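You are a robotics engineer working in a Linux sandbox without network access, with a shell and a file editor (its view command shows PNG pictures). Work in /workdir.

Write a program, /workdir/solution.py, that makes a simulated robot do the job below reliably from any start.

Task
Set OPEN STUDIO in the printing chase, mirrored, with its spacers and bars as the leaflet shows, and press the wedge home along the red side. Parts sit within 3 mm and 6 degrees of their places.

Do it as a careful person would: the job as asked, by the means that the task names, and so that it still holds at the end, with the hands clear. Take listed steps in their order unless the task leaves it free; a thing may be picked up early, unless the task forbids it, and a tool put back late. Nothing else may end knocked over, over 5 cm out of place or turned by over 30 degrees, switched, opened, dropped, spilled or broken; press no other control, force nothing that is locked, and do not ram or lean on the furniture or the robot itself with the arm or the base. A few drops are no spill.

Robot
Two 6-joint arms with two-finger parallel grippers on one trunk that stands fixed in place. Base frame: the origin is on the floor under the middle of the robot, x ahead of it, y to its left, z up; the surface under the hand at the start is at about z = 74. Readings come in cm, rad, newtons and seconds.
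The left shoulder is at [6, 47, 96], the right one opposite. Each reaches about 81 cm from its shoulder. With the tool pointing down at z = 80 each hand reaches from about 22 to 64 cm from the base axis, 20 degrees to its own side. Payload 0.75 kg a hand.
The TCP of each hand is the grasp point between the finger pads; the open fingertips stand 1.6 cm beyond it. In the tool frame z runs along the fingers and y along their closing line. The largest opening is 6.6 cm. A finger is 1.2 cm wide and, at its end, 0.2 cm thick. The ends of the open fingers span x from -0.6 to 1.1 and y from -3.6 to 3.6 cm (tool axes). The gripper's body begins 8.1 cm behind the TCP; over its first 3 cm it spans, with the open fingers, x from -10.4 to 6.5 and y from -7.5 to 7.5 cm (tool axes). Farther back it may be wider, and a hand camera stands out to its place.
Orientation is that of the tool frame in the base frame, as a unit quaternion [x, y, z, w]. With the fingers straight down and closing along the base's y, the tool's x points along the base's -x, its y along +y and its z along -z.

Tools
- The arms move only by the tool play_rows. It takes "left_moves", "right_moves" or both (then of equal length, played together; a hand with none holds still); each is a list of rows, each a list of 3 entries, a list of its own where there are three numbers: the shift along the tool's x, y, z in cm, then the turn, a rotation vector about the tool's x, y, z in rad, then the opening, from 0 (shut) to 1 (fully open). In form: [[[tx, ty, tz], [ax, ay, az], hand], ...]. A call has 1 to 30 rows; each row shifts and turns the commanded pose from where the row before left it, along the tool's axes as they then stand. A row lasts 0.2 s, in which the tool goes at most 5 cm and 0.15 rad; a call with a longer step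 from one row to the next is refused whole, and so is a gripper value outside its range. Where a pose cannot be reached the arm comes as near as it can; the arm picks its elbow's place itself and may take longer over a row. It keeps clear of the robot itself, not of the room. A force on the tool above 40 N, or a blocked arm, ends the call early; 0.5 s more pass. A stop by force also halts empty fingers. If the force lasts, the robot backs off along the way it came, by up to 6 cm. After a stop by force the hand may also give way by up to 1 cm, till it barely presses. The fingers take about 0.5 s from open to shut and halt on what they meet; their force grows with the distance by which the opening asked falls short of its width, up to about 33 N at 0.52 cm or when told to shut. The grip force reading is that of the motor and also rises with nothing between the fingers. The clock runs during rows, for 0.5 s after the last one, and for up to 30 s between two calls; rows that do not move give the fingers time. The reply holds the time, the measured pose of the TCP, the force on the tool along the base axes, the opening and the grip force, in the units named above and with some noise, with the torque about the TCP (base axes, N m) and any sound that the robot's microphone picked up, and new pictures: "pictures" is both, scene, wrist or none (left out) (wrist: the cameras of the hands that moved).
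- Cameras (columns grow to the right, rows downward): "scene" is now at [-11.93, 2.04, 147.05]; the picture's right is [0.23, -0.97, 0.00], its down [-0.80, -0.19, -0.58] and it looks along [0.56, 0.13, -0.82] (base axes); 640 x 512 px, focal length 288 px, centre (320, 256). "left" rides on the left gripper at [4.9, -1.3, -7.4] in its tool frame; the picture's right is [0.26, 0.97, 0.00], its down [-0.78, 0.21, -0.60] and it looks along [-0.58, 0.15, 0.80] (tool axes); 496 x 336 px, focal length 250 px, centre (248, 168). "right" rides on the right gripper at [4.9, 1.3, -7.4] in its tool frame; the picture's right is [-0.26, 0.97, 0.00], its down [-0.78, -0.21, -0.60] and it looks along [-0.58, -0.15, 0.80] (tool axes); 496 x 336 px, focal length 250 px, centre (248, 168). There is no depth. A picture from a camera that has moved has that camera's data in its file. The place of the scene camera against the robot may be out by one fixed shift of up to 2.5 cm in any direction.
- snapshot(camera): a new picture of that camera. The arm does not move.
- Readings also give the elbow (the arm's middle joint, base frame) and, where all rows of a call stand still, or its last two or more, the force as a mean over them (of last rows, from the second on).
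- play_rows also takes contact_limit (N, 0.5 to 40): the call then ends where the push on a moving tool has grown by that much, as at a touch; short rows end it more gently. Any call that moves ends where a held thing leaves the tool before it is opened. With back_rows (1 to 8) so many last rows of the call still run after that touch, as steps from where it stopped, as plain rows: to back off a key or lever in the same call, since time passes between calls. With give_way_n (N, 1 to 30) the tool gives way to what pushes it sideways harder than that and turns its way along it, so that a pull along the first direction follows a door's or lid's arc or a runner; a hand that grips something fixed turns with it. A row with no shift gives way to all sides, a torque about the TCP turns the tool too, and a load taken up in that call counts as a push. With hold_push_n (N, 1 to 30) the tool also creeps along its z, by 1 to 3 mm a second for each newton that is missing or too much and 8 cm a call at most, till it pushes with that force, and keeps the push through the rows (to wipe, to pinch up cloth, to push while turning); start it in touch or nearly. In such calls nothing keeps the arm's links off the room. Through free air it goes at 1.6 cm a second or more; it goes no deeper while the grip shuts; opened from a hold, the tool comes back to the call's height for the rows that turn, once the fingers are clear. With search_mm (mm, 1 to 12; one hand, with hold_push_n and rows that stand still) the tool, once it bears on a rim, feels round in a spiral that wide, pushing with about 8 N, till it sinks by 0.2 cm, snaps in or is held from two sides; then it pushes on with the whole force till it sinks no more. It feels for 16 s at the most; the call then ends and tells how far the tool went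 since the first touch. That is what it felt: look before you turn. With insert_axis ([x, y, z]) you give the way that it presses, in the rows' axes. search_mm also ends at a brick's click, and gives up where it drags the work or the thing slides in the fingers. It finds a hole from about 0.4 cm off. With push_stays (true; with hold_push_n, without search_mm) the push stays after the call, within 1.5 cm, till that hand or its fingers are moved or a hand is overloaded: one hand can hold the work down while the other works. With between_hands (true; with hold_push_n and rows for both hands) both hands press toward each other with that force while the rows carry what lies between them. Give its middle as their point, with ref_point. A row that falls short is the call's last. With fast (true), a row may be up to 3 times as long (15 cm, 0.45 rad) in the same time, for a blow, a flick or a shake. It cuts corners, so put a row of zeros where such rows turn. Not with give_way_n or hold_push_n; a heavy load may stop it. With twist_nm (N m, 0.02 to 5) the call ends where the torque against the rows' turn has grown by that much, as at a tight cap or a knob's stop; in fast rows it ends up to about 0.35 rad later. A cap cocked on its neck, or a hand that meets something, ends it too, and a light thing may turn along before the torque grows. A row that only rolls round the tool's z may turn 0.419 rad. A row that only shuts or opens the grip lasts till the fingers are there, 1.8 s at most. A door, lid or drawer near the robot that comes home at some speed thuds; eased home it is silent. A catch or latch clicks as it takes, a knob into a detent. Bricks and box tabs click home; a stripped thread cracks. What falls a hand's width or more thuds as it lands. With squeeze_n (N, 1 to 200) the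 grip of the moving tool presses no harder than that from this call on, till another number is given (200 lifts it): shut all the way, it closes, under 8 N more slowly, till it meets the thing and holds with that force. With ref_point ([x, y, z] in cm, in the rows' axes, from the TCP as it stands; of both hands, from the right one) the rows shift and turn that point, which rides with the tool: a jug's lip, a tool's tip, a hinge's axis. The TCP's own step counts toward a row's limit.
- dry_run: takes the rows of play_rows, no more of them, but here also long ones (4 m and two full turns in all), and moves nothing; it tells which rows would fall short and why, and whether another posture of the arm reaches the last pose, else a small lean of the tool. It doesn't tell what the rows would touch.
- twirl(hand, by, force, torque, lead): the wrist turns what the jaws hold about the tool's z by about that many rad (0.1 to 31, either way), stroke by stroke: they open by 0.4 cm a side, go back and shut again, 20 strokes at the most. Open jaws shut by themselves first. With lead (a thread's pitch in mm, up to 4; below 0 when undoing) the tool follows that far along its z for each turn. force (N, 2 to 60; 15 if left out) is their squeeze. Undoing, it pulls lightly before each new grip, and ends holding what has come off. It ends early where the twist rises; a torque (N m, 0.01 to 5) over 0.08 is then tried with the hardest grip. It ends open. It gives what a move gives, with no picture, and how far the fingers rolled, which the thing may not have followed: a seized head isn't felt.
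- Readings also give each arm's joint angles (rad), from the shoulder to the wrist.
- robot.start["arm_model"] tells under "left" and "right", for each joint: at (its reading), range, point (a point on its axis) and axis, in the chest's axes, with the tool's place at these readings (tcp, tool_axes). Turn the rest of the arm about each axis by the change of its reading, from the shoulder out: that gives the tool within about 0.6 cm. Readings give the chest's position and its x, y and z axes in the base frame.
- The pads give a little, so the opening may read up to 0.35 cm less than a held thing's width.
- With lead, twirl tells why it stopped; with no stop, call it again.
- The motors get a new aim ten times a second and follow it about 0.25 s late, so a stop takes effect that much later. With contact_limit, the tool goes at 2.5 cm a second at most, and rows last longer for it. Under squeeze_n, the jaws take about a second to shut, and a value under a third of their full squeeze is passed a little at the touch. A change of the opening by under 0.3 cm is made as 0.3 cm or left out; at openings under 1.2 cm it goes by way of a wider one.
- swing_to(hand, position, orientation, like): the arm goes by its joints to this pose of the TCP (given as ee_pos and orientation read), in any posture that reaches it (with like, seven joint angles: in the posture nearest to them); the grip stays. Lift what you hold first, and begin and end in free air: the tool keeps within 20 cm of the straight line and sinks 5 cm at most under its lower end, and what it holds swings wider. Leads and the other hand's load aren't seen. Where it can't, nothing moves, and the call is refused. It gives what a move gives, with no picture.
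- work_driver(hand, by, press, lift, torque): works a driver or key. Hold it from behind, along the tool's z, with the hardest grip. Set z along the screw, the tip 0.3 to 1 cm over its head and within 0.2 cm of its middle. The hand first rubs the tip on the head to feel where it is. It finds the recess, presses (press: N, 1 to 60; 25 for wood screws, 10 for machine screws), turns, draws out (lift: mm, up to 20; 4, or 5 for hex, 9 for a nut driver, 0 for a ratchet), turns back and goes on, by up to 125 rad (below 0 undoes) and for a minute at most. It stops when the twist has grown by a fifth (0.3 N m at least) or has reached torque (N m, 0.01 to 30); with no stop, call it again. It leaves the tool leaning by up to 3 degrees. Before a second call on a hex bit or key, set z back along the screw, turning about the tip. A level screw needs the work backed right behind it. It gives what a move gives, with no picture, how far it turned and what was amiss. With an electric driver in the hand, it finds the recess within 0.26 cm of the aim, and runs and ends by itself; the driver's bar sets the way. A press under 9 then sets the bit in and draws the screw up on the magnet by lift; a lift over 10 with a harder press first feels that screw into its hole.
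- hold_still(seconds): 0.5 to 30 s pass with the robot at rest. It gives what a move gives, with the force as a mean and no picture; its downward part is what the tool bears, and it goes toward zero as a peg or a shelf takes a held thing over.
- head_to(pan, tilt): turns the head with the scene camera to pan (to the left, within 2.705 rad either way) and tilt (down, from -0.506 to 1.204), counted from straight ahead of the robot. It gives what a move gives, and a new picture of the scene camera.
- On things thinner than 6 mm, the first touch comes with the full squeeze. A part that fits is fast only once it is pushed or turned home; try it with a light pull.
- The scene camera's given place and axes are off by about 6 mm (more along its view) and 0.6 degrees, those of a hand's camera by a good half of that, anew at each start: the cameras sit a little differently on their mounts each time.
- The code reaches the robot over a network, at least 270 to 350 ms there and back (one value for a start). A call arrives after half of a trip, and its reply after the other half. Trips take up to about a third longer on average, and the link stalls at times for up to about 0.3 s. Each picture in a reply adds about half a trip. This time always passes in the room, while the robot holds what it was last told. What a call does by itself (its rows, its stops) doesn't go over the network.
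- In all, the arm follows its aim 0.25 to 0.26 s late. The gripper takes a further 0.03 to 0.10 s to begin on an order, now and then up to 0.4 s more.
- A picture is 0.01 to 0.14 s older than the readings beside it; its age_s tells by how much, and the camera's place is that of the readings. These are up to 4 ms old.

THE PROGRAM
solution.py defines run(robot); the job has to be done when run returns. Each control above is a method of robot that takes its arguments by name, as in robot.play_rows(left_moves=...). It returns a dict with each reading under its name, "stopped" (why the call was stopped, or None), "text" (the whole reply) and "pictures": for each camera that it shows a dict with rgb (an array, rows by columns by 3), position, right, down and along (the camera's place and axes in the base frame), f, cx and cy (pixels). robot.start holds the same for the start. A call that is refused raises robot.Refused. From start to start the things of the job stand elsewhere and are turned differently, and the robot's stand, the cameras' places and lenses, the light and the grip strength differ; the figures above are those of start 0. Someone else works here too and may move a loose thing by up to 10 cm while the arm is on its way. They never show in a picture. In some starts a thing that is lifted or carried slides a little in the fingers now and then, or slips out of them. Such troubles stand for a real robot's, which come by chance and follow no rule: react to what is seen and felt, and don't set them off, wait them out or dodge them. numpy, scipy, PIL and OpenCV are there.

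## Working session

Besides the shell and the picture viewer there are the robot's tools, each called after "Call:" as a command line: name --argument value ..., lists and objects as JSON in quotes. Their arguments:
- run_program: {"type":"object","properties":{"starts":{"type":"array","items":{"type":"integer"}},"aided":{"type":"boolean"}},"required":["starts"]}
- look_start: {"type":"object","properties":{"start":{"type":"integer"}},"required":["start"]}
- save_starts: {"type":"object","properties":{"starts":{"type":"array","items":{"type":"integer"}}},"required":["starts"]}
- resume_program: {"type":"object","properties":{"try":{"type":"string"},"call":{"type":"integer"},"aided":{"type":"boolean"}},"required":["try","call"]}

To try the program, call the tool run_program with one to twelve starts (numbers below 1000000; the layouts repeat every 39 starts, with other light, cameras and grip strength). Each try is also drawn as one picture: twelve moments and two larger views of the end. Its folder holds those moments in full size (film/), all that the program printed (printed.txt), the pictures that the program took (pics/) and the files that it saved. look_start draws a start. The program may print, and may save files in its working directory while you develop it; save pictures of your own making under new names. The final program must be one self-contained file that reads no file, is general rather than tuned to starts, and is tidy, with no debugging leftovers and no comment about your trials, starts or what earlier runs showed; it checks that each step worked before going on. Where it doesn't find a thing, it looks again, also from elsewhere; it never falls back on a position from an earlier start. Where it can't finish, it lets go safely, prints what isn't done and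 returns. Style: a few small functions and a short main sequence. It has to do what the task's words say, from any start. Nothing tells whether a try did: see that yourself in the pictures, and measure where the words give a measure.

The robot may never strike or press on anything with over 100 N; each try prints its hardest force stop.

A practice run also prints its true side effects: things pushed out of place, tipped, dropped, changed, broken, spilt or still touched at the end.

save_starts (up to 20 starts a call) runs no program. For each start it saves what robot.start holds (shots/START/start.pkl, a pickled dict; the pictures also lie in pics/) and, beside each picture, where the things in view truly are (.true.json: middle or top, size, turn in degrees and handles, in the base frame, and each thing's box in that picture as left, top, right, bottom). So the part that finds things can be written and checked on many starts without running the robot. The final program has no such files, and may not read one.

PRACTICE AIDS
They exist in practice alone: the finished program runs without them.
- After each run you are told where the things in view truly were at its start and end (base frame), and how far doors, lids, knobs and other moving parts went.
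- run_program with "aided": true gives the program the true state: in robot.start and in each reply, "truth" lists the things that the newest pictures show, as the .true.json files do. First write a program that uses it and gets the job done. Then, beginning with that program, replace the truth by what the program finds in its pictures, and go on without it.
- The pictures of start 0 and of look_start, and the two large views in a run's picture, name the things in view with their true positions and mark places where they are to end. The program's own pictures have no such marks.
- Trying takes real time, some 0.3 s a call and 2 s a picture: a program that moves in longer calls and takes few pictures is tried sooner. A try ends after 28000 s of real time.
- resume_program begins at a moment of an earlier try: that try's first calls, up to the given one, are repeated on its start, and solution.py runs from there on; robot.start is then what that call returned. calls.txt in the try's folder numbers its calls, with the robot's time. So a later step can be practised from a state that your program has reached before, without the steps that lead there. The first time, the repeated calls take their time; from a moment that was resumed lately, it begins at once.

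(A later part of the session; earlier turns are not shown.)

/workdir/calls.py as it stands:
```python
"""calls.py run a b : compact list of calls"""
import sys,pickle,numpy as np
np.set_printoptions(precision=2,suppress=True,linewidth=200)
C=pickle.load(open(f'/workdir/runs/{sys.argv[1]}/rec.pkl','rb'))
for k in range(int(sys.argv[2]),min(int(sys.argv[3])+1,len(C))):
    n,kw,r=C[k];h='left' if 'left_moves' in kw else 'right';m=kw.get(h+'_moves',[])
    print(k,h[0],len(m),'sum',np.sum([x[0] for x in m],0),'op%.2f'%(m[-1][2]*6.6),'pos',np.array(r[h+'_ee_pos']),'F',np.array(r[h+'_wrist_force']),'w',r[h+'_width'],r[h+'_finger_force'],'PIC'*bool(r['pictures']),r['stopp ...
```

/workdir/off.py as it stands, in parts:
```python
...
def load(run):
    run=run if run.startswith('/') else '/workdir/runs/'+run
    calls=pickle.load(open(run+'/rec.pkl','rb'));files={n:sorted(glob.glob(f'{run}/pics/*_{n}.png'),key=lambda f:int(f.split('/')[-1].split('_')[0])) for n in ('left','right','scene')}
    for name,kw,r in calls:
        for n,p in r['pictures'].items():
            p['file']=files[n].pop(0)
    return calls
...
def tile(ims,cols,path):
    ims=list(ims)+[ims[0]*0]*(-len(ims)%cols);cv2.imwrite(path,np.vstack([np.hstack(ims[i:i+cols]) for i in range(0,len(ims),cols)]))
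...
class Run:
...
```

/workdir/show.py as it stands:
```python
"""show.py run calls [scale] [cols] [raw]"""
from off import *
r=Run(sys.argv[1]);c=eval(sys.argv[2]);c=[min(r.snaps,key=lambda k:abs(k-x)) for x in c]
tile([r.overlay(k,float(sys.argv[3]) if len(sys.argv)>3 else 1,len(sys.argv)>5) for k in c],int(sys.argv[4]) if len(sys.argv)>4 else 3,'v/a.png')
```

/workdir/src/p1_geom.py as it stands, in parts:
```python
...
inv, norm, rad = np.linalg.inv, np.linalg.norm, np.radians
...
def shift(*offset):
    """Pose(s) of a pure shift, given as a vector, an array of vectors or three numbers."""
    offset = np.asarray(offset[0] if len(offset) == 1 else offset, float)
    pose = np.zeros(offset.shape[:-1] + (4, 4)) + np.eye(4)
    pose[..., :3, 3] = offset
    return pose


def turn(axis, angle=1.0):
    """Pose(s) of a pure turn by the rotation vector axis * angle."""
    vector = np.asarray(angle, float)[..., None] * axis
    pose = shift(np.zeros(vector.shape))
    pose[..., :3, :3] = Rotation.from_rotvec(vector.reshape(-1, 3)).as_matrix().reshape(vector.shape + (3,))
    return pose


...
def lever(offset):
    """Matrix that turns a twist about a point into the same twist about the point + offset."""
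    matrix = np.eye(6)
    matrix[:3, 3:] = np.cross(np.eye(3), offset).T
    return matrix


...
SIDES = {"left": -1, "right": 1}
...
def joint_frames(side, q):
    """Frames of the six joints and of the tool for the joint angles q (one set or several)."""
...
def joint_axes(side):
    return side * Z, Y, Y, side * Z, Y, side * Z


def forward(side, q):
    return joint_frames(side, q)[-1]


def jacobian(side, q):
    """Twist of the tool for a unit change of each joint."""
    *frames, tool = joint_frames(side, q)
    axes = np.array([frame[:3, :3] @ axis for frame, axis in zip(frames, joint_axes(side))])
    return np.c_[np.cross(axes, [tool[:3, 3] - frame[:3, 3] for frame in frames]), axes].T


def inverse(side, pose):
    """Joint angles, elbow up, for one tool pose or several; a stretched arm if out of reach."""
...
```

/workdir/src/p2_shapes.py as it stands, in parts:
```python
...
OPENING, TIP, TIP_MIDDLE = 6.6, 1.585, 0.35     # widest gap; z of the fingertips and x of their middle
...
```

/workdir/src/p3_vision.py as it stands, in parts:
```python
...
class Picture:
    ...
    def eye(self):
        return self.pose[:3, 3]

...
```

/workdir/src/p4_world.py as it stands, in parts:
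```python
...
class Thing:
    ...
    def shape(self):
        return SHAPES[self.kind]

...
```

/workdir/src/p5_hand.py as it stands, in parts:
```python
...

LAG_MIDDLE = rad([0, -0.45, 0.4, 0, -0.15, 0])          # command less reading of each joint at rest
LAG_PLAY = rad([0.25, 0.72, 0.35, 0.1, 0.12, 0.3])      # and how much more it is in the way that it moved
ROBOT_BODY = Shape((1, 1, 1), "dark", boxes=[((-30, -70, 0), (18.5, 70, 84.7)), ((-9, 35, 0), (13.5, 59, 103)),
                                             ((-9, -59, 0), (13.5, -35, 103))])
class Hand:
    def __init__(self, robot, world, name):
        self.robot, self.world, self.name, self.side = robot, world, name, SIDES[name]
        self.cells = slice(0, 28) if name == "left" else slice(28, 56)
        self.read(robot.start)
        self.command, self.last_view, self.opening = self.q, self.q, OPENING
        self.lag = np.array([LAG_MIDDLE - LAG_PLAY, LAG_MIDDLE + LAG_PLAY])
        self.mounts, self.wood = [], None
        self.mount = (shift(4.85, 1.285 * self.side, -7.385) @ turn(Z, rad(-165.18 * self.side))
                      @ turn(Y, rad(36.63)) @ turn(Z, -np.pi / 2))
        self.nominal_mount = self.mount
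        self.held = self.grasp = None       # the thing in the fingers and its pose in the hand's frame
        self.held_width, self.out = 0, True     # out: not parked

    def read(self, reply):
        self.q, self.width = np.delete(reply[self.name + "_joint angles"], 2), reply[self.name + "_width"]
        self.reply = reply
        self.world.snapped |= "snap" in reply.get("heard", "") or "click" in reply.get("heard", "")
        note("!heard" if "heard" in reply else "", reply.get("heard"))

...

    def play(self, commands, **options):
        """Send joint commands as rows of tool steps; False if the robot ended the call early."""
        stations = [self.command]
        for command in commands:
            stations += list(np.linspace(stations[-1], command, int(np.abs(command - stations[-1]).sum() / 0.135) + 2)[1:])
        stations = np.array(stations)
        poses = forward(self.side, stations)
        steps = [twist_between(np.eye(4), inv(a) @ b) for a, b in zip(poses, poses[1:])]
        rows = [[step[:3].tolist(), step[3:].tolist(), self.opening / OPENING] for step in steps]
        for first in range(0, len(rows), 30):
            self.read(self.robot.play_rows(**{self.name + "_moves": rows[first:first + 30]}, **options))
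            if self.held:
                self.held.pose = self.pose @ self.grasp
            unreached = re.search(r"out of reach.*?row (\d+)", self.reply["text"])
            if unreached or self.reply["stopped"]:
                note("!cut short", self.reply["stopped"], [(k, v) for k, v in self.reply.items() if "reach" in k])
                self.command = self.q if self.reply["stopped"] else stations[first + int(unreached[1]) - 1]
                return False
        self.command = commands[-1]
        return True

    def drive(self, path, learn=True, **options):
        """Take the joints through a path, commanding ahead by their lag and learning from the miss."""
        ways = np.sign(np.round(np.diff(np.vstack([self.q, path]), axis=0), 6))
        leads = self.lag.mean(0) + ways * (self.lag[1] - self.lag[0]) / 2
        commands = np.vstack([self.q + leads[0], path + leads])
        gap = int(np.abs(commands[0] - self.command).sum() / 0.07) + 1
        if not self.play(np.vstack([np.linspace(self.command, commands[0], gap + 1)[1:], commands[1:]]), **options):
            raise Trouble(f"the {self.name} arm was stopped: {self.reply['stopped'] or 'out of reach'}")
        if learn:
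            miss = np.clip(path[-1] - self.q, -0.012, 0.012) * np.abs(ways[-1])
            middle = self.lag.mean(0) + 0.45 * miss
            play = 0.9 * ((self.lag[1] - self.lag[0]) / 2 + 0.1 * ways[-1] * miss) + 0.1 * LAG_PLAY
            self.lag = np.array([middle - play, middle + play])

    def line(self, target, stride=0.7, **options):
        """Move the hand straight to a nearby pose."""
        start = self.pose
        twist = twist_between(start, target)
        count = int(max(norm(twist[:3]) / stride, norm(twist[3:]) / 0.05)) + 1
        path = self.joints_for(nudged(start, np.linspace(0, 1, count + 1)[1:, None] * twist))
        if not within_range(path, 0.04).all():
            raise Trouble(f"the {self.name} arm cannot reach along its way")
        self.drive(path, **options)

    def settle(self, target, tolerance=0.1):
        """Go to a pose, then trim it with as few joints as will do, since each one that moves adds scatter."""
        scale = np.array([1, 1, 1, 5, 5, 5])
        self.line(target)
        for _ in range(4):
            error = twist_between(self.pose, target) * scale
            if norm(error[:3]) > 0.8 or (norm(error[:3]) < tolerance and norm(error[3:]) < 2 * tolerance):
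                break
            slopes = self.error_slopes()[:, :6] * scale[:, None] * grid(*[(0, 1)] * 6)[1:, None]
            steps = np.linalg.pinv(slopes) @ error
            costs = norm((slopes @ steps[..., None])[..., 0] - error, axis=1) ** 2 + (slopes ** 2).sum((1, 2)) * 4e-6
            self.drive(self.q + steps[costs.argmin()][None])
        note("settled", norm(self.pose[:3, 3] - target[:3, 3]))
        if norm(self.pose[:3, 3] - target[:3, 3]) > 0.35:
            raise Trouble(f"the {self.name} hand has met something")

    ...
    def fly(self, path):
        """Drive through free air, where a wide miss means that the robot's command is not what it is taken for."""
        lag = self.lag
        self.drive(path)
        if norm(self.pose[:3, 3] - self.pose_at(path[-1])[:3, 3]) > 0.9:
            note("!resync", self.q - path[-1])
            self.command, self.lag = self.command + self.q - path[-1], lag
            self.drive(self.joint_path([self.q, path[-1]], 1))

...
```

```bash
cd /workdir && python3 -c "
from off import *
R=Run('021_start23');print([c for c in R.snaps if 120<c<380])"; python3 show.py 021_start23 "[124,136,157,210,229,334]" 1 3; L=runs/021_start23/log.txt; awk '$1>=157 && $1<=163' $L | grep -v 'absorb\|track'|cut -c1-150; python3 calls.py 021_start23 157 163; awk '$1==210 || $1==229' $L | cut -c1-150;  awk '$1>=345 && $1<=354' $L | grep -v 'absorb\|track'|cut -c1-150; python3 calls.py 021_start23 348 354
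```

```text
[124, 136, 140, 150, 157, 165, 171, 175, 187, 197, 199, 210, 213, 219, 221, 229, 231, 237, 239, 246, 248, 256, 258, 267, 275, 278, 286, 298, 301, 314, 325, 327, 329, 334, 336, 338, 351, 355, 364, 378]
 157 load spacer#17 [s1.00 n69 (38.70,7.14,77.62 y89.0 t1.9)] [ 0.02 -0.03 -0.06  0.03  0.03  0.01]
 162 settled 0.54
 162 !trouble the right hand has met something
157 r 1 sum [0 0 0] op0.00 pos [38.07  7.32 79.39] F [ -8.7 -10.7   1.1] w 3.32 33.1 PIC   
158 r 2 sum [ 0.48  0.   -1.09] op0.00 pos [37.78  7.36 79.15] F [ 9.4 12.3 -3.8] w 3.32 33.1    
159 r 2 sum [-0.06  0.33  0.07] op0.00 pos [38.07  7.61 80.25] F [ -6.8 -11.2   1. ] w 3.32 32.5    
160 r 2 sum [-0.38 -0.29  0.45] op0.00 pos [37.86  7.4  79.83] F [-4.4 -8.4  0.2] w 3.32 32.6    
161 r 2 sum [-0.07  0.02  0.17] op0.00 pos [37.89  7.43 79.78] F [1.  1.4 1.4] w 3.32 32.6    
162 r 2 sum [-0.07 -0.04  0.03] op0.00 pos [37.77  7.26 79.26] F [ 5.6  5.4 -0.7] w 3.32 32.8    
163 r 4 sum [ 1.26  0.42 -4.15] op0.00 pos [37.74  7.18 82.29] F [-0.2 -0.8 -2.9] w 3.32 33.1    
 210 load O#5 [s0.87 n117 (38.66,9.74,77.72 y-91.2 t1.2)] [ 0.02  0.01  0.08  0.    0.01 -0.  ]
 210 absorb bar#18 [s0.98 n56 (44.95,-6.98,75.67 y89.4 t0.3)] 0.99 4.61
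 210 track bar#18 [s0.98 n56 (44.95,-6.98,75.67 y89.4 t0.3)] 0.99 0.50
 210 track chase#0 [s0.69 n56 (34.71,13.08,74.85 y-91.1 t0.2)] 0.57 0.38
 210 track wedge#22 [s1.00 n27 (32.81,-7.96,74.87 y94.2 t89.9)] 0.48 0.25
 210 absorb bar board#16 [s0.97 n52 (42.67,-6.77,74.47 y89.1 t0.5)] 0.99 1.27
 210 track bar board#16 [s0.97 n52 (42.67,-6.77,74.47 y89.1 t0.5)] 0.99 0.50
 210 !trouble the chase is not where it was
 229 load O#8 [s0.84 n142 (38.91,10.06,78.06 y-91.0 t0.8)] [ 0.09  0.   -0.01  0.01  0.    0.  ]
 229 absorb spacer#17 [s1.00 n23 (38.86,7.02,75.13 y-90.5 t0.2)] 1.00 1.34
 229 track spacer#17 [s1.00 n23 (38.86,7.02,75.13 y-90.5 t0.2)] 1.00 0.50
 229 absorb bar#18 [s0.99 n41 (44.99,-6.86,75.68 y89.5 t0.3)] 1.00 3.53
 229 track bar#18 [s0.99 n41 (44.99,-6.86,75.68 y89.5 t0.3)] 1.00 0.25
 229 track chase#0 [s0.65 n53 (34.75,13.05,74.91 y-91.0 t0.2)] 0.60 0.38
 229 absorb bar board#16 [s1.00 n36 (42.65,-6.79,74.41 y89.2 t0.2)] 0.97 0.17
 229 track bar board#16 [s1.00 n36 (42.65,-6.79,74.41 y89.2 t0.2)] 0.97 0.25
 229 !trouble the chase is not where it was
 352 settled 0.92
 353 !trouble the left hand has met something
348 r 10 sum [ 3.88 -7.61 -1.58] op2.94 pos [ 28.66 -39.86  97.95] F [5.7 2.4 0.4] w 2.94 0.1    
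349 l 30 sum [-29.18  -4.25   4.61] op6.60 pos [43.1  16.49 94.2 ] F [-5.7  4.4 -0.8] w 6.57 0.0    
350 l 22 sum [-22.44  12.08  11.1 ] op6.60 pos [36.49 -6.17 80.05] F [-4.9 10.5  1.3] w 6.57 0.1    
351 l 1 sum [0 0 0] op6.60 pos [36.52 -6.25 80.08] F [-2.9  4.   2.3] w 6.57 0.0 PIC   
352 l 9 sum [-1.04 -0.29  0.94] op5.10 pos [36.41 -5.64 77.3 ] F [  4.7 -11.3  -4.1] w 5.08 0.0    
353 l 6 sum [ 0.44  0.12 -2.23] op5.10 pos [35.69 -5.7  79.51] F [  3.7 -10.4  -3.6] w 5.08 0.1    
354 l 10 sum [0.45 0.06 0.56] op6.60 pos [35.9  -6.25 80.6 ] F [-5.2  9.2  0.7] w 6.57 0.1    
```

View /workdir/v/a.png

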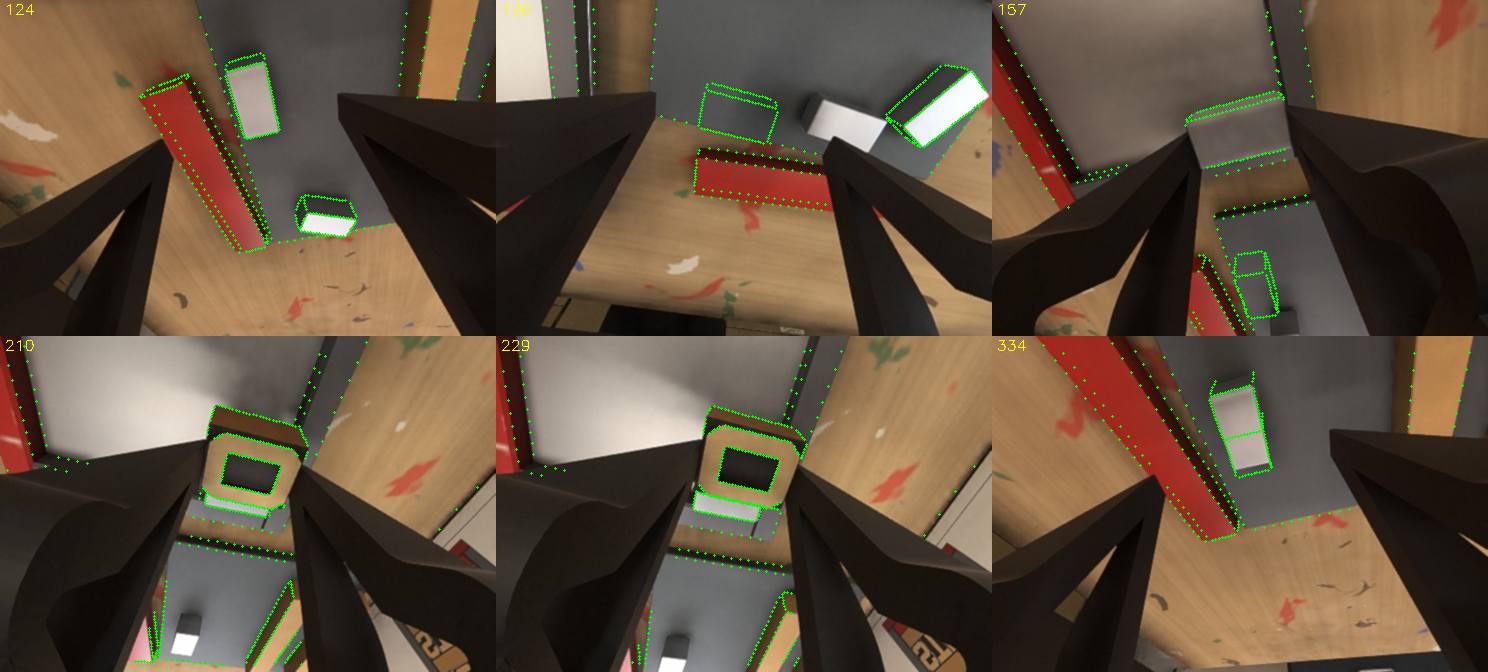

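```bash
cd /workdir && cat > an34.py <<'E'
"""command minus reading per joint, reconstructed from rows"""
from off import *
def track(run):
    C=pickle.load(open(f'runs/{run}/rec.pkl','rb'));out={}
    cmd={n:forward(SIDES[n],np.delete(C[0][2][n+'_joint angles'],2)) for n in SIDES}
    for k,(name,kw,r) in enumerate(C[1:],1):
        for n in SIDES:
            rows=kw.get(n+'_moves')
            if not rows: continue
            q=np.delete(r[n+'_joint angles'],2);q0=np.delete(C[k-1][2][n+'_joint angles'],2);c0=inverse(SIDES[n],cmd[n])
            for t,a,_ in rows: cmd[n]=cmd[n]@shift(t)@turn(np.array(a))
            if r['stopped']: cmd[n]=forward(SIDES[n],q)
            c=inverse(SIDES[n],cmd[n]);out[k]=(n,q,q-q0,c-c0,c-q,len(rows),np.array(r[n+'_wrist_force']))
    return out
if __name__=='__main__':
    o=track(sys.argv[1])
    for k in eval(sys.argv[2]):
        n,q,dq,dc,l,m,F=o[k];print(k,n[0],m,'q',np.round(q,2),'dq',np.degrees(dq).round(1),'dc',np.degrees(dc).round(1),'lag',np.degrees(l).round(1))
E
python3 an34.py 021_start23 "[*range(150,164),*range(349,360)]"; grep -h settled runs/021_*/log.txt | awk '{b=int($3*10); h[b>10?10:b]++} END{for(i=0;i<=10;i++) printf "%d ",h[i]; print ""}'; for r in runs/021_*; do echo $r $(grep settled $r/log.txt | awk '{s+=$3*$3;n++; if($3>0.35) t=t" "$1":"$3} END{print n, sqrt(s/n), t}'); done
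```

```text
150 r 1 q [0.77 0.52 1.75 0.21 0.63 2.67] dq [0. 0. 0. 0. 0. 0.] dc [0. 0. 0. 0. 0. 0.] lag [-0.4 -0.9  0.6 -0.6 -0.5  0.9]
151 r 4 q [0.79 0.56 1.75 0.13 0.59 2.75] dq [ 1.3  2.2  0.  -4.9 -2.3  4.9] dc [ 1.8  3.9 -1.1 -5.2 -2.   4.7] lag [ 0.1  0.9 -0.5 -0.9 -0.3  0.7]
152 r 2 q [0.79 0.56 1.75 0.12 0.58 2.75] dq [ 0.   0.2  0.  -0.2 -0.5  0.1] dc [-0.2  0.1  0.6 -0.2 -0.5 -0.2] lag [-0.1  0.7  0.1 -0.9 -0.3  0.4]
153 r 4 q [0.79 0.6  1.75 0.13 0.56 2.74] dq [ 0.   2.1 -0.1  0.3 -1.5 -0.5] dc [-0.4  2.1 -0.6  0.5 -1.4 -0.8] lag [-0.4  0.8 -0.5 -0.6 -0.1  0. ]
154 r 2 q [0.79 0.6  1.75 0.13 0.56 2.74] dq [ 0.   0.1 -0.1  0.   0.1 -0.2] dc [ 0.  0.  0.  0. -0. -0.] lag [-0.4  0.7 -0.4 -0.6 -0.3  0.2]
155 r 4 q [0.79 0.53 1.74 0.12 0.64 2.75] dq [-0.1 -3.9 -0.7 -0.5  4.7  0.4] dc [ 0.  -5.7 -0.5 -0.7  5.   1.1] lag [-0.3 -1.2 -0.2 -0.9  0.1  0.9]
156 r 21 q [0.98 1.08 0.7  0.21 1.15 2.5 ] dq [ 10.6  31.8 -59.6   5.1  29.2 -14.1] dc [ 11.1  32.7 -58.4   5.9  28.  -15.3] lag [ 0.3 -0.3  1.1 -0.  -1.  -0.3]
157 r 1 q [0.98 1.09 0.69 0.21 1.15 2.5 ] dq [ 0.   0.2 -0.4  0.   0.3  0. ] dc [0. 0. 0. 0. 0. 0.] lag [ 0.3 -0.5  1.5 -0.  -1.4 -0.3]
158 r 2 q [1.   1.09 0.69 0.16 1.15 2.54] dq [ 1.   0.   0.1 -2.5 -0.1  1.9] dc [ 0.9 -1.  -0.5 -3.   0.8  2.6] lag [ 0.1 -1.5  0.9 -0.5 -0.5  0.4]
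159 r 2 q [1.   1.09 0.66 0.16 1.18 2.54] dq [ 0.  -0.1 -1.9 -0.5  1.4  0.4] dc [-0.2  1.  -1.8 -0.3  1.2  0.2] lag [-0.1 -0.5  1.  -0.3 -0.7  0.3]
160 r 2 q [1.   1.09 0.66 0.16 1.18 2.54] dq [ 0.   0.2  0.4  0.3  0.3 -0.4] dc [ 0.  -0.1  1.1  0.4 -0.2 -0.8] lag [-0.1 -0.7  1.7 -0.3 -1.3 -0.1]
161 r 2 q [1.   1.09 0.67 0.16 1.18 2.54] dq [ 0.   0.   0.1  0.  -0.3  0.1] dc [-0.   0.2  0.  -0.1 -0.1  0.6] lag [-0.1 -0.5  1.5 -0.3 -1.   0.4]
162 r 2 q [1.   1.09 0.68 0.16 1.17 2.54] dq [ 0.   0.1  0.9  0.  -0.5  0. ] dc [ 0.  -0.   0.1  0.   0.1 -0.3] lag [-0.1 -0.6  0.8 -0.3 -0.4  0.1]
163 r 4 q [1.   1.05 0.65 0.16 1.24 2.55] dq [ 0.  -2.2 -1.7 -0.3  4.   0.7] dc [-0.3 -3.1 -2.1 -0.3  4.   0.8] lag [-0.4 -1.5  0.3 -0.3 -0.4  0.2]
349 l 30 q [ 0.75  0.4   1.43 -0.16  1.23 -0.99] dq [ 30.2  47.4 -47.9 -12.9  -4.1 -70.8] dc [ 31.1  47.5 -47.7 -12.8  -4.8 -71.1] lag [-0.  -0.2  0.3  0.1 -0.7 -0.6]
350 l 22 q [ 1.15  1.03  0.79 -0.33  1.18 -1.93] dq [ 22.8  36.4 -36.7  -9.9  -3.  -53.7] dc [ 22.7  35.9 -36.2  -9.6  -3.4 -53.7] lag [-0.1 -0.7  0.8  0.4 -1.1 -0.6]
351 l 1 q [ 1.15  1.03  0.78 -0.33  1.18 -1.93] dq [ 0.1  0.1 -0.2 -0.1  0.1  0. ] dc [0. 0. 0. 0. 0. 0.] lag [-0.1 -0.8  1.   0.5 -1.1 -0.6]
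352 l 9 q [ 1.19  1.    0.99 -0.56  0.98 -1.7 ] dq [  2.5  -1.7  11.9 -13.1 -11.3  13.5] dc [  3.1  -3.4  12.5 -13.6 -11.1  15. ] lag [ 0.4 -2.5  1.6  0.1 -0.9  0.9]
353 l 6 q [ 1.2   0.95  1.02 -0.55  1.01 -1.7 ] dq [ 0.7 -2.9  1.3  0.3  1.6 -0.1] dc [ 0.6 -2.8  1.2  0.7  1.6 -1.1] lag [ 0.3 -2.5  1.5  0.4 -1.  -0.2]
354 l 10 q [ 1.13  1.    0.81 -0.22  1.17 -1.98] dq [ -4.5   3.  -12.   19.    9.3 -16.3] dc [ -5.3   4.7 -12.8  19.3   9.6 -16.5] lag [-0.5 -0.7  0.7  0.8 -0.7 -0.3]
355 l 1 q [ 1.13  1.    0.8  -0.22  1.17 -1.98] dq [ 0.   0.  -0.3  0.1  0.2 -0.1] dc [0. 0. 0. 0. 0. 0.] lag [-0.5 -0.7  1.   0.7 -0.9 -0.2]
356 l 5 q [ 1.12  1.03  0.82 -0.22  1.12 -1.97] dq [-0.4  1.6  0.9  0.2 -3.2  0.5] dc [-0.4  1.5  1.6  0.4 -3.5  1. ] lag [-0.5 -0.8  1.7  0.9 -1.2  0.3]
357 l 2 q [ 1.12  1.03  0.82 -0.22  1.12 -1.97] dq [0.  0.  0.2 0.  0.1 0. ] dc [ 0.4 -0.7  0.2 -0.3 -0.2 -0.3] lag [-0.1 -1.5  1.8  0.6 -1.6 -0. ]
358 l 4 q [ 1.12  1.07  0.8  -0.21  1.1  -1.97] dq [-0.2  1.9 -1.1  0.2 -1.3  0. ] dc [-0.6  2.7 -1.7  0.3 -1.2 -0.3] lag [-0.5 -0.7  1.2  0.7 -1.4 -0.4]
359 l 2 q [ 1.12  1.07  0.81 -0.21  1.09 -1.97] dq [ 0.   0.   0.3  0.  -0.2  0. ] dc [ 0.3 -0.7  1.  -0.2 -0.1  0.3] lag [-0.1 -1.5  1.9  0.6 -1.4 -0. ]
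259 118 11 2 1 2 0 0 1 2 0 
runs/021_start0
runs/021_start16 86 0.142069 315:0.90 548:0.41
runs/021_start22
runs/021_start23 75 0.156831 162:0.54 352:0.92
runs/021_start24 74 0.138559 442:0.86
runs/021_start3 80 0.110685 409:0.51
runs/021_start35
runs/021_start9 81 0.0982878awk: cmd. line:1: fatal: division by zero attempted
awk: cmd. line:1: fatal: division by zero attempted
awk: cmd. line:1: fatal: division by zero attempted
```

```bash
cd /workdir && cat > an35.py <<'E'
from off import *
def data(run):
    C=pickle.load(open(f'runs/{run}/rec.pkl','rb'));out={n:[] for n in SIDES}
    cmd={n:forward(SIDES[n],np.delete(C[0][2][n+'_joint angles'],2)) for n in SIDES}
    for k,(name,kw,r) in enumerate(C[1:],1):
        for n in SIDES:
            rows=kw.get(n+'_moves')
            if not rows: continue
            q=np.delete(r[n+'_joint angles'],2);q0=np.delete(C[k-1][2][n+'_joint angles'],2);P=[cmd[n]]
            for t,a,_ in rows: P.append(P[-1]@shift(t)@turn(np.array(a)))
            cmd[n]=P[-1];cs=inverse(SIDES[n],np.array(P))
            if r['stopped'] or 'hold_push_n' in kw: cmd[n]=forward(SIDES[n],q);continue
            d=cs[-1]-cs[max(len(cs)-4,0)];last=cs[-1]-cs[-2]
            way=np.sign(d)*(np.sign(d)==np.sign(last))*(np.sign(q-q0)==np.sign(d))*(np.abs(q-q0)>.012)*(np.abs(d)>.012)
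            if r[n+'_ee_pos'][2]>78.5 and len(rows)<30: out[n].append((q,way,np.degrees(cs[-1]-q),k))
    return out
def feats(side,q):
    fr=joint_frames(side,q);out=[]
    for j in range(6):
        ax=fr[j][:3,:3]@joint_axes(side)[j]
        out.append([-np.cross(ax,p-fr[j][:3,3])[2]/50 for p in (fr[-1][:3,3],fr[4][:3,3],fr[2][:3,3])])
    return np.array(out)
if __name__=='__main__':
  for j in (1,2,4):
    print('joint',j)
    for run in ['021_start9','021_start16','021_start23','021_start24','021_start3','018_start32']:
        D=data(run)
        for n in SIDES:
            rows=[(feats(SIDES[n],q)[j],w[j],l[j]) for q,w,l,k in D[n] if w[j]]
            if len(rows)<15: continue
            f=np.array([r[0][0] for r in rows]);w=np.array([r[1] for r in rows]);y=np.array([r[2] for r in rows]);m=f.mean()
            A0=np.c_[w*0+1,w];A=np.c_[A0,f-m,w*(f-m)];x0=np.linalg.lstsq(A0,y,rcond=None)[0];x=np.linalg.lstsq(A,y,rcond=None)[0]
            print(run,n[0],len(y),f'load {m:.2f}+-{f.std():.2f}',x.round(2),f'rms {np.std(y-A0@x0):.2f} -> {np.std(y-A@x):.2f}')
E
python3 an35.py
```

```text
joint 1
021_start9 l 103 load 1.05+-0.19 [-0.38  0.75 -1.3   0.62] rms 0.41 -> 0.25
021_start9 r 50 load 1.01+-0.21 [-0.54  0.77 -1.7   0.45] rms 0.45 -> 0.16
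021_start16 l 120 load 1.00+-0.18 [-0.18  0.8  -1.41  0.33] rms 0.44 -> 0.34
021_start16 r 61 load 1.06+-0.25 [-0.93  0.76 -1.26  0.83] rms 0.65 -> 0.46
021_start23 l 136 load 0.82+-0.19 [-0.59  0.71 -2.26  0.21] rms 0.51 -> 0.26
021_start23 r 39 load 0.95+-0.25 [-0.06  0.76 -1.31  0.04] rms 0.41 -> 0.28
021_start24 l 100 load 1.05+-0.20 [-0.53  0.82 -1.14  0.9 ] rms 0.41 -> 0.20
021_start24 r 65 load 0.96+-0.18 [-0.43  0.71 -1.32  0.63] rms 0.36 -> 0.17
021_start3 l 93 load 1.06+-0.19 [-0.6   0.81 -1.27  0.53] rms 0.38 -> 0.24
021_start3 r 74 load 0.93+-0.17 [-0.24  0.77 -1.96  0.39] rms 0.43 -> 0.23
018_start32 l 108 load 0.88+-0.16 [-0.06  0.78 -2.56  0.09] rms 0.44 -> 0.19
018_start32 r 32 load 0.97+-0.25 [-0.34  0.71 -1.25  0.88] rms 0.49 -> 0.17
joint 2
021_start9 l 77 load 0.61+-0.08 [-0.13  0.28 -0.98 -1.14] rms 0.51 -> 0.50
021_start9 r 32 load 0.59+-0.08 [ 0.33  0.27  1.33 -0.35] rms 0.41 -> 0.38
021_start16 l 87 load 0.58+-0.07 [-0.31  0.54  1.62  0.05] rms 0.51 -> 0.49
021_start16 r 38 load 0.64+-0.11 [0.6  0.36 2.42 2.8 ] rms 0.86 -> 0.79
021_start23 l 94 load 0.49+-0.08 [ 0.54  0.33  2.   -1.64] rms 0.49 -> 0.45
021_start23 r 29 load 0.61+-0.07 [0.06 0.16 0.66 0.32] rms 0.49 -> 0.49
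021_start24 l 61 load 0.62+-0.09 [0.12 0.35 1.08 0.39] rms 0.52 -> 0.51
021_start24 r 49 load 0.56+-0.06 [-0.24  0.35  0.32 -0.53] rms 0.36 -> 0.36
021_start3 l 49 load 0.60+-0.09 [ 0.21  0.41 -0.43  0.69] rms 0.31 -> 0.30
021_start3 r 53 load 0.58+-0.10 [ 0.33  0.41 -1.54  1.25] rms 0.58 -> 0.54
018_start32 l 63 load 0.52+-0.08 [ 0.03  0.42  0.9  -1.08] rms 0.32 -> 0.30
018_start32 r 26 load 0.61+-0.07 [-0.01  0.26  0.48 -0.06] rms 0.38 -> 0.38
joint 4
021_start9 l 107 load 0.05+-0.07 [-0.02  0.23 -0.07 -0.31] rms 0.30 -> 0.30
021_start9 r 49 load 0.02+-0.08 [-0.31  0.16 -1.32  0.48] rms 0.34 -> 0.33
021_start16 l 125 load 0.01+-0.05 [ 0.2   0.15 -0.1  -0.08] rms 0.35 -> 0.35
021_start16 r 54 load 0.06+-0.10 [-0.26  0.18 -2.35 -0.36] rms 0.50 -> 0.45
021_start23 l 131 load -0.01+-0.05 [-0.47  0.13 -0.89  0.26] rms 0.35 -> 0.34
021_start23 r 37 load 0.05+-0.06 [-0.28  0.03 -1.19  0.07] rms 0.33 -> 0.32
021_start24 l 101 load 0.06+-0.08 [-0.12  0.14 -1.18 -0.69] rms 0.35 -> 0.33
021_start24 r 59 load 0.02+-0.03 [ 0.17  0.15  0.62 -1.83] rms 0.32 -> 0.31
021_start3 l 93 load 0.04+-0.07 [-0.31  0.14 -1.16  0.2 ] rms 0.32 -> 0.31
021_start3 r 74 load 0.02+-0.09 [-0.59  0.11  0.18  0.33] rms 0.41 -> 0.40
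018_start32 l 111 load 0.01+-0.04 [-0.08  0.17 -2.35 -0.75] rms 0.29 -> 0.28
018_start32 r 26 load 0.03+-0.03 [-0.06  0.04 -5.81  0.27] rms 0.33 -> 0.28
```

```bash
cd /workdir && cat > an36.py <<'E'
from an35 import *
def design(side,q,w):
    f=feats(side,q)[:,0];J=jacobian(side,q);T=forward(side,q)
    D=np.degrees(np.linalg.solve(J,lever(T[:3,3]-np.array([33,-12*side,105]))))
    e=np.eye(6)
    return np.c_[np.diag(w),e[1]*(f[1]-1)*w[1],e[:,[1,2,4]],e[1]*(f[1]-1),e[2]*(f[2]-.55),e[4]*f[4],e[3]*f[3],D*[1,1,1,.01,.01,.01]]
if __name__=='__main__':
  for run in ['021_start9','021_start16','021_start23','021_start24','021_start3','018_start32']:
    D=data(run)
    for n in SIDES:
        d=[x for x in D[n] if not (run=='021_start16' and x[3]>338)]
        A=np.vstack([design(SIDES[n],q,w) for q,w,l,k in d]);y=np.concatenate([l for q,w,l,k in d]);W=np.concatenate([w for q,w,l,k in d])!=0;j=np.tile(np.arange(6),len(d))
        wt=W*1.
        for _ in range(3):
            x=np.linalg.solve(A.T@(A*wt[:,None])+.02*np.eye(A.shape[1]),A.T@(wt*y));r=y-A@x;wt=W/(1+(r/.3)**2)
        print(run[3:],n[0],x[:7].round(2),x[7:14].round(2),x[14:].round(2),'rms',np.round([np.sqrt(np.mean(r[W&(j==k)]**2)) for k in range(6)],2))
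E
python3 an36.py
```

```text
_start9 l [0.21 0.71 0.42 0.15 0.22 0.32 0.76] [-1.16 -0.38 -0.04 -1.05 -0.42  0.06 -2.1 ] [ 0.07 -0.   -0.82  1.91  1.27 -0.23] rms [0.15 0.25 0.39 0.2  0.26 0.26]
_start9 r [0.22 0.75 0.53 0.12 0.14 0.38 0.86] [-1.2  -0.46 -0.03 -1.28 -0.12 -0.99 -1.23] [-0.04 -0.07 -0.98 -2.18  1.37  0.11] rms [0.14 0.14 0.17 0.14 0.25 0.19]
_start16 l [0.32 0.75 0.59 0.12 0.18 0.33 0.73] [-0.81 -0.54 -0.03 -1.49  0.53 -0.44 -0.83] [-0.04  0.05 -0.56  1.29  1.23 -0.01] rms [0.11 0.15 0.18 0.19 0.2  0.22]
_start16 r [0.32 0.68 0.55 0.2  0.12 0.41 0.71] [-1.06 -0.55  0.11 -0.83 -1.   -0.54 -0.66] [-0.05 -0.   -0.86 -1.89  1.4  -0.24] rms [0.13 0.19 0.29 0.2  0.23 0.23]
_start23 l [0.29 0.81 0.43 0.12 0.16 0.37 0.65] [-1.28 -0.49  0.06 -1.4  -0.44 -0.26 -0.45] [-0.1   0.16 -0.72  0.61  1.53  0.11] rms [0.24 0.21 0.32 0.21 0.28 0.28]
_start23 r [0.29 0.73 0.42 0.14 0.05 0.37 0.38] [-1.21 -0.4  -0.14 -1.39 -0.11 -0.46 -1.06] [ 0.12 -0.01 -1.08 -2.35  1.34 -0.35] rms [0.15 0.25 0.35 0.21 0.25 0.3 ]
_start24 l [0.16 0.75 0.49 0.08 0.14 0.3  0.93] [-1.28 -0.56  0.02 -0.89 -0.37 -0.42 -0.63] [ 0.03  0.04 -0.95  2.08  1.59 -0.15] rms [0.18 0.21 0.34 0.26 0.27 0.33]
_start24 r [0.36 0.74 0.36 0.17 0.11 0.35 0.75] [-1.3  -0.36  0.12 -1.33 -0.46  0.32 -0.45] [ 0.15  0.06 -0.64 -0.74  1.77 -0.47] rms [0.16 0.18 0.33 0.19 0.29 0.29]
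_start3 l [0.3  0.74 0.5  0.18 0.14 0.38 0.76] [-1.19 -0.35 -0.16 -1.09 -1.19 -0.46 -0.95] [-0.02 -0.02 -0.82  1.8   1.45  0.08] rms [0.13 0.19 0.22 0.21 0.24 0.28]
_start3 r [0.18 0.8  0.56 0.09 0.13 0.33 0.92] [-0.68 -0.8   0.01 -1.   -1.21  0.27 -0.68] [-0.14 -0.24 -0.8  -1.13  1.14  0.28] rms [0.21 0.19 0.42 0.33 0.33 0.48]
_start32 l [0.15 0.78 0.52 0.14 0.17 0.31 0.1 ] [-0.91 -0.61 -0.09 -1.96  0.33 -1.23  0.43] [-0.35 -0.2  -0.58  0.36  2.56 -0.79] rms [0.26 0.19 0.26 0.27 0.25 0.28]
_start32 r [0.23 0.72 0.46 0.1  0.08 0.4  1.04] [-1.22 -0.48  0.09 -1.07 -0.77 -0.8  -1.32] [ 0.04 -0.03 -0.96 -2.03  1.36  0.11] rms [0.18 0.17 0.23 0.13 0.25 0.23]
```

```bash
cd /workdir && cat > an37.py <<'E'
from an35 import *
from scipy.optimize import least_squares
RUNS=['021_start9','021_start16','021_start23','021_start24','021_start3','018_start32']
SETS=[]
for run in RUNS:
    D=data(run);C=pickle.load(open(f'runs/{run}/rec.pkl','rb'))
    for n in SIDES:
        d=[x for x in D[n] if not (run=='021_start16' and x[3]>338)];s=SIDES[n];q0=np.delete(C[0][2][n+'_joint angles'],2)
        q=np.array([x[0] for x in d]);SETS.append((s,q0,feats(s,q0)[:,0],q,np.array([x[1] for x in d]),forward(s,q+rad([x[2] for x in d])),np.array([feats(s,x)[:,0] for x in q]),np.array([jacobian(s,x) for x in q])))
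def model(p,f): 
    mid=np.zeros(f.shape);mid[...,1:5]=f[...,1:5]*p[:4];mid[...,1]+=p[11];half=p[4:10]+0*f;half[...,1]+=p[10]*f[...,1];return mid,half
def run_(p,g,old=False):
    R=[];E=[]
    for s,q0,f0,q,w,T,f,J in SETS:
        D=np.eye(4) if old else forward(s,q0+rad(model(p,f0)[0]))@inv(forward(s,q0))
        l=np.degrees(inverse(s,D@T)-q);mid,half=model(p,f)
        if old: mid,half=np.degrees(LAG_MIDDLE)+0*f,np.degrees(LAG_PLAY)+0*f
        b=np.zeros(6)
        for k in range(len(q)):
            r=(l[k]-mid[k]-half[k]*w[k]-b)*np.abs(w[k]);b=b+g*np.clip(r,-.7,.7);R.append(np.where(w[k],r,np.nan))
            if np.abs(w[k,:3]).sum()==3: E.append(J[k][:3]@rad(r))
    return np.array(R),np.array(E)
p0=np.array([-1.15,-.9,-.8,-.4,.25,0,.5,.14,.14,.35,.75,0])
def show(t,R,E): print(t,np.sqrt(np.nanmean(R**2,0)).round(2),np.sqrt((E**2).mean(0)).round(3),np.percentile(norm(E,axis=1),[50,90,99]).round(2))
show('old',*run_(p0,.45,True))
p=least_squares(lambda p:np.nan_to_num(run_(p,.1)[0]).ravel(),p0,loss='soft_l1',f_scale=.3).x;print(p.round(2))
for g in (0,.05,.1,.2,.3,.45): show(g,*run_(p,g))
E
python3 an37.py
```

```text
old [0.25 0.44 0.46 0.55 0.34 0.4 ] [0.2  0.17 0.26] [0.32 0.55 0.87]
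[-1.51 -0.87 -0.83 -0.6   0.25  0.25  0.48  0.15  0.14  0.35  0.53  0.53]
0 [0.28 0.27 0.42 0.31 0.36 0.34] [0.15 0.2  0.18] [0.22 0.5  0.79]
0.05 [0.22 0.22 0.36 0.25 0.29 0.3 ] [0.13 0.14 0.14] [0.19 0.36 0.57]
0.1 [0.2  0.21 0.35 0.24 0.28 0.29] [0.13 0.13 0.14] [0.18 0.34 0.53]
0.2 [0.19 0.21 0.35 0.24 0.28 0.29] [0.12 0.12 0.14] [0.18 0.33 0.5 ]
0.3 [0.19 0.21 0.35 0.24 0.28 0.29] [0.13 0.12 0.14] [0.19 0.33 0.46]
0.45 [0.2  0.21 0.35 0.25 0.29 0.31] [0.13 0.13 0.14] [0.2  0.35 0.48]
```

```bash
cd /workdir && python3 - <<'E'
p='src/p5_hand.py';s=open(p).read()
s=s.replace('''LAG_MIDDLE = rad([0, -0.45, 0.4, 0, -0.15, 0])          # command less reading of each joint at rest
LAG_PLAY = rad([0.25, 0.72, 0.35, 0.1, 0.12, 0.3])      # and how much more it is in the way that it moved
''','''BIAS = rad([0, 0.53, 0, 0, 0, 0])                       # command less reading of each joint at rest
SAG = rad([0, 1.5, 0.87, 0.83, 0.6, 0])                 # how that grows with the joint's load
FRICTION = rad([0.25, 0.25, 0.48, 0.15, 0.14, 0.35])    # and how much more it is in the way that the joint moved
LOAD_FRICTION = rad([0, 0.53, 0, 0, 0, 0])
''')
s=s.replace('''        self.command, self.last_view, self.opening = self.q, self.q, OPENING
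        self.lag = np.array([LAG_MIDDLE - LAG_PLAY, LAG_MIDDLE + LAG_PLAY])
''','''        self.bias, self.last_view, self.opening = BIAS, self.q, OPENING
        self.command = self.q + self.lag(self.q, 0)
''')
s=s.replace('''    def play(self, commands''','''    def lag(self, q, ways):
        """How far the joints stay behind their command when they come to q in the given ways (+1 or -1)."""
        loads = self.loads(q) @ np.eye(6)[1:5]
        return self.bias + loads * SAG + ways * (FRICTION + np.abs(loads) * LOAD_FRICTION)

    def play(self, commands''')
s=s.replace("        leads = self.lag.mean(0) + ways * (self.lag[1] - self.lag[0]) / 2\n","        leads = self.lag(path, ways)\n")
a=s.index("            miss = np.clip(path[-1] - self.q");b=s.index("    def line(")
s=s[:a]+"            self.bias = self.bias + 0.25 * np.clip(path[-1] - self.q, -0.012, 0.012) * np.abs(ways[-1])\n\n"+s[b:]
s=s.replace("        lag = self.lag\n","        bias = self.bias\n").replace("self.command, self.lag = self.command + self.q - path[-1], lag","self.command, self.bias = self.command + self.q - path[-1], bias")
s=s.replace("if norm(error[:3]) > 0.8 or","if norm(error[:3]) > 1.1 or")
open(p,'w').write(s)
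E
grep -n "lag" src/*.py | cut -c1-140
for r in runs/021_*; do awk '/ load /{c=$1} $1==c && /track chase/{print $4,$5,$(NF-1),$NF}' $r/log.txt; done | sort | awk '{printf "%s/%s/%s ", $1,$2,$3}' | tr -d '[s' | fold -w 200 | head -8; grep '!' runs/021_start3/log.txt | cut -c1-170 | grep -v 'no hand can'
```

```text
src/p3_vision.py:261:        yield frame, cv2.warpPerspective(layer, warp, (size, size), flags=cv2.INTER_LINEAR | cv2.WARP_INVERSE_MAP)
src/p5_hand.py:19:        self.command = self.q + self.lag(self.q, 0)
src/p5_hand.py:77:    def lag(self, q, ways):
src/p5_hand.py:104:        """Take the joints through a path, commanding ahead by their lag and learning from the miss."""
src/p5_hand.py:106:        leads = self.lag(path, ways)
src/p8_work.py:232:    """Push a bar up against its row with the back of one finger, nearer to the end that lags."""
0.65/n53/0.60 0.68/n50/0.69 0.69/n121/0.71 0.69/n177/0.72 0.69/n56/0.57 0.70/n122/0.57 0.70/n133/0.82 0.70/n72/0.72 0.71/n73/0.73 0.72/n47/0.73 0.72/n84/0.51 0.72/n87/0.54 0.73/n104/0.86 0.73/n105/0.6
2 0.73/n126/0.57 0.74/n104/0.56 0.76/n58/0.75 0.77/n122/0.75 0.77/n130/0.71 0.77/n48/0.62 0.77/n61/0.66 0.77/n87/0.63 0.78/n131/0.89 0.78/n81/0.72 0.78/n89/0.70 0.79/n52/0.63 0.79/n87/0.89 0.80/n120/0
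.90 0.80/n134/0.62 0.80/n74/0.58 0.80/n83/0.64 0.80/n87/0.77 0.81/n107/0.66 0.81/n107/0.67 0.81/n115/0.91 0.81/n157/0.90 0.81/n158/0.77 0.81/n50/0.77 0.81/n51/0.60 0.81/n81/0.77 0.81/n89/0.91 0.82/n16
8/0.77 0.82/n53/0.58 0.82/n95/0.75 0.83/n120/0.71 0.83/n136/0.92 0.83/n171/0.72 0.83/n79/0.91 0.84/n113/0.74 0.84/n71/0.68 0.84/n96/0.64 0.85/n188/0.78 0.85/n53/0.78 0.85/n64/0.64 0.85/n76/0.78 0.85/n
81/0.77 0.85/n86/0.92 0.85/n88/0.73 0.86/n168/0.79 0.86/n73/0.66 0.86/n86/0.74 0.87/n81/0.89 0.87/n94/0.91 0.88/n70/0.80 0.88/n77/0.80 0.88/n98/0.78 0.89/n102/0.67 0.89/n80/0.94 0.90/n57/0.65 0.90/n79
/0.65 0.90/n81/0.78 0.90/n88/0.95 0.91/n137/0.74 0.91/n53/0.81 0.91/n85/0.80 0.92/n77/0.81 0.93/n78/0.67 0.94/n62/0.87 0.94/n71/0.81 0.94/n72/0.63 0.94/n73/0.60 0.95/n47/0.73 0.98/n79/0.64   53 !chase (53.05,-6.54,74.79 y-90.6 t0.3) (36.19,-6.52,74.80 y-90.4 t0.2)
  66 !chase (51.48,-6.89,74.81 y-92.3 t0.1) (36.19,-6.52,74.80 y-90.4 t0.2)
  82 !chase (49.66,-7.18,74.80 y-94.4 t0.1) (36.19,-6.52,74.80 y-90.4 t0.2)
  98 !chase (46.90,-7.51,74.81 y-95.7 t0.1) (36.19,-6.52,74.80 y-90.4 t0.2)
 113 !chase (44.61,-7.64,74.80 y-96.3 t0.1) (36.19,-6.52,74.80 y-90.4 t0.2)
 125 !chase (34.91,-6.92,74.78 y-89.0 t0.2) (36.19,-6.52,74.80 y-90.4 t0.2)
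 132 !gauge spacer#16 1.72 1.80
 156 !set spacer#16 right 1.75 [-0.19 -0.34  0.03 -0.    0.    0.04] True true(-0.2,-0.4,0.0 y2 t0) ch[34.1, -6.5]-88
 184 !set O#8 left 3.28 [-0.09 -0.31  0.09 -0.   -0.    0.02] True true(-0.1,-0.5,0.1 y1 t0) ch[34.2, -6.5]-88
 208 !set P#7 left 2.18 [-0.17 -0.15  0.08  0.    0.    0.02] True true(-0.1,-0.3,0.1 y0 t0) ch[34.2, -6.5]-88
 208 !stage E#9 (56.93,15.88,75.95 y56.9 t0.0) left 1.88 (55.69,31.98,75.25 y56.9 t0.0)
 244 !set E#9 left 1.48 [-0.16 -0.12  0.06  0.   -0.    0.01] True true(-0.1,-0.1,0.1 y0 t0) ch[34.2, -6.5]-89
 267 !set N#4 left 0.90 [-0.17 -0.14  0.06  0.    0.   -0.01] True true(-0.1,-0.1,0.1 y0 t0) ch[34.2, -6.5]-89
 277 !gauge spacer#20 1.64 1.80
 279 !stage spacer#20 (43.01,-23.36,74.90 y21.5 t90.0) right 1.67 (38.19,-24.02,75.11 y112.7 t11.5)
 296 !earlier [('spacer#16', 0, array([ 1.36, -0.13,  0.02, -0.  , -0.  ,  0.  ]))]
 305 !trouble the spacer cannot be set with this grip
 335 !set spacer#20 right 1.85 [-0.21 -0.16  0.04 -0.    0.   -0.02] True true(-0.2,-0.2,0.0 y-1 t180) ch[34.2, -6.5]-89
 358 !set bar#18 right 0.60 [-0.13 -1.25  0.04  0.   -0.    0.01] True true(0.0,-1.3,0.0 y1 t0) ch[34.2, -6.5]-89
 371 !pushed bar#18 [-0.06 -0.16 -0.01  0.    0.   -0.01] True true(-0.1,-0.2,0.0 y0 t0) ch[34.2, -6.5]-89
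 398 !set S#12 left 4.17 [-0.42 -0.33  0.05 -0.    0.   -0.02] True true(-0.4,-0.2,0.1 y-1 t0) ch[34.2, -6.5]-89
 398 !stage T#3 (56.86,6.53,75.94 y-90.7 t0.0) left 3.17 (31.19,7.48,75.25 y89.3 t0.0)
 410 !trouble the left hand has met something
 410 !stage T#3 (56.86,6.53,75.94 y-90.7 t0.0) left 3.19 (31.19,7.48,75.25 y89.3 t0.0)
 453 !set T#3 right 2.17 [-0.4  -0.07  0.04  0.   -0.    0.01] True true(-0.3,-0.1,0.1 y1 t0) ch[34.2, -6.5]-89
 482 !set U#11 left 2.50 [-0.23 -0.21  0.06  0.   -0.    0.01] True true(-0.1,-0.2,0.1 y1 t0) ch[34.2, -6.5]-89
 504 !set D#14 left 1.92 [-0.23 -0.17  0.07 -0.   -0.   -0.01] True true(-0.2,-0.2,0.1 y0 t0) ch[34.2, -6.5]-89
 504 !stage I#5 (62.59,22.12,75.16 y44.9 t0.0) left 1.46 (55.69,31.98,75.25 y134.9 t0.0)
 547 !set I#5 left 2.30 [-0.28 -0.48  0.05  0.    0.   -0.01] True true(-0.2,-0.5,0.1 y-1 t0) ch[34.3, -6.6]-89
 547 !stage O#13 (68.09,20.61,75.14 y29.3 t0.0) left 3.00 (55.69,31.98,75.25 y29.3 t0.0)
 590 !set O#13 left 1.55 [-0.14 -0.12  0.06  0.   -0.   -0.  ] True true(-0.1,-0.1,0.1 y0 t0) ch[34.3, -6.6]-89
 620 !set bar#17 right 1.91 [ 0.11 -1.51  0.05  0.   -0.    0.  ] True true(0.1,-1.5,0.0 y0 t0) ch[34.3, -6.6]-89
```

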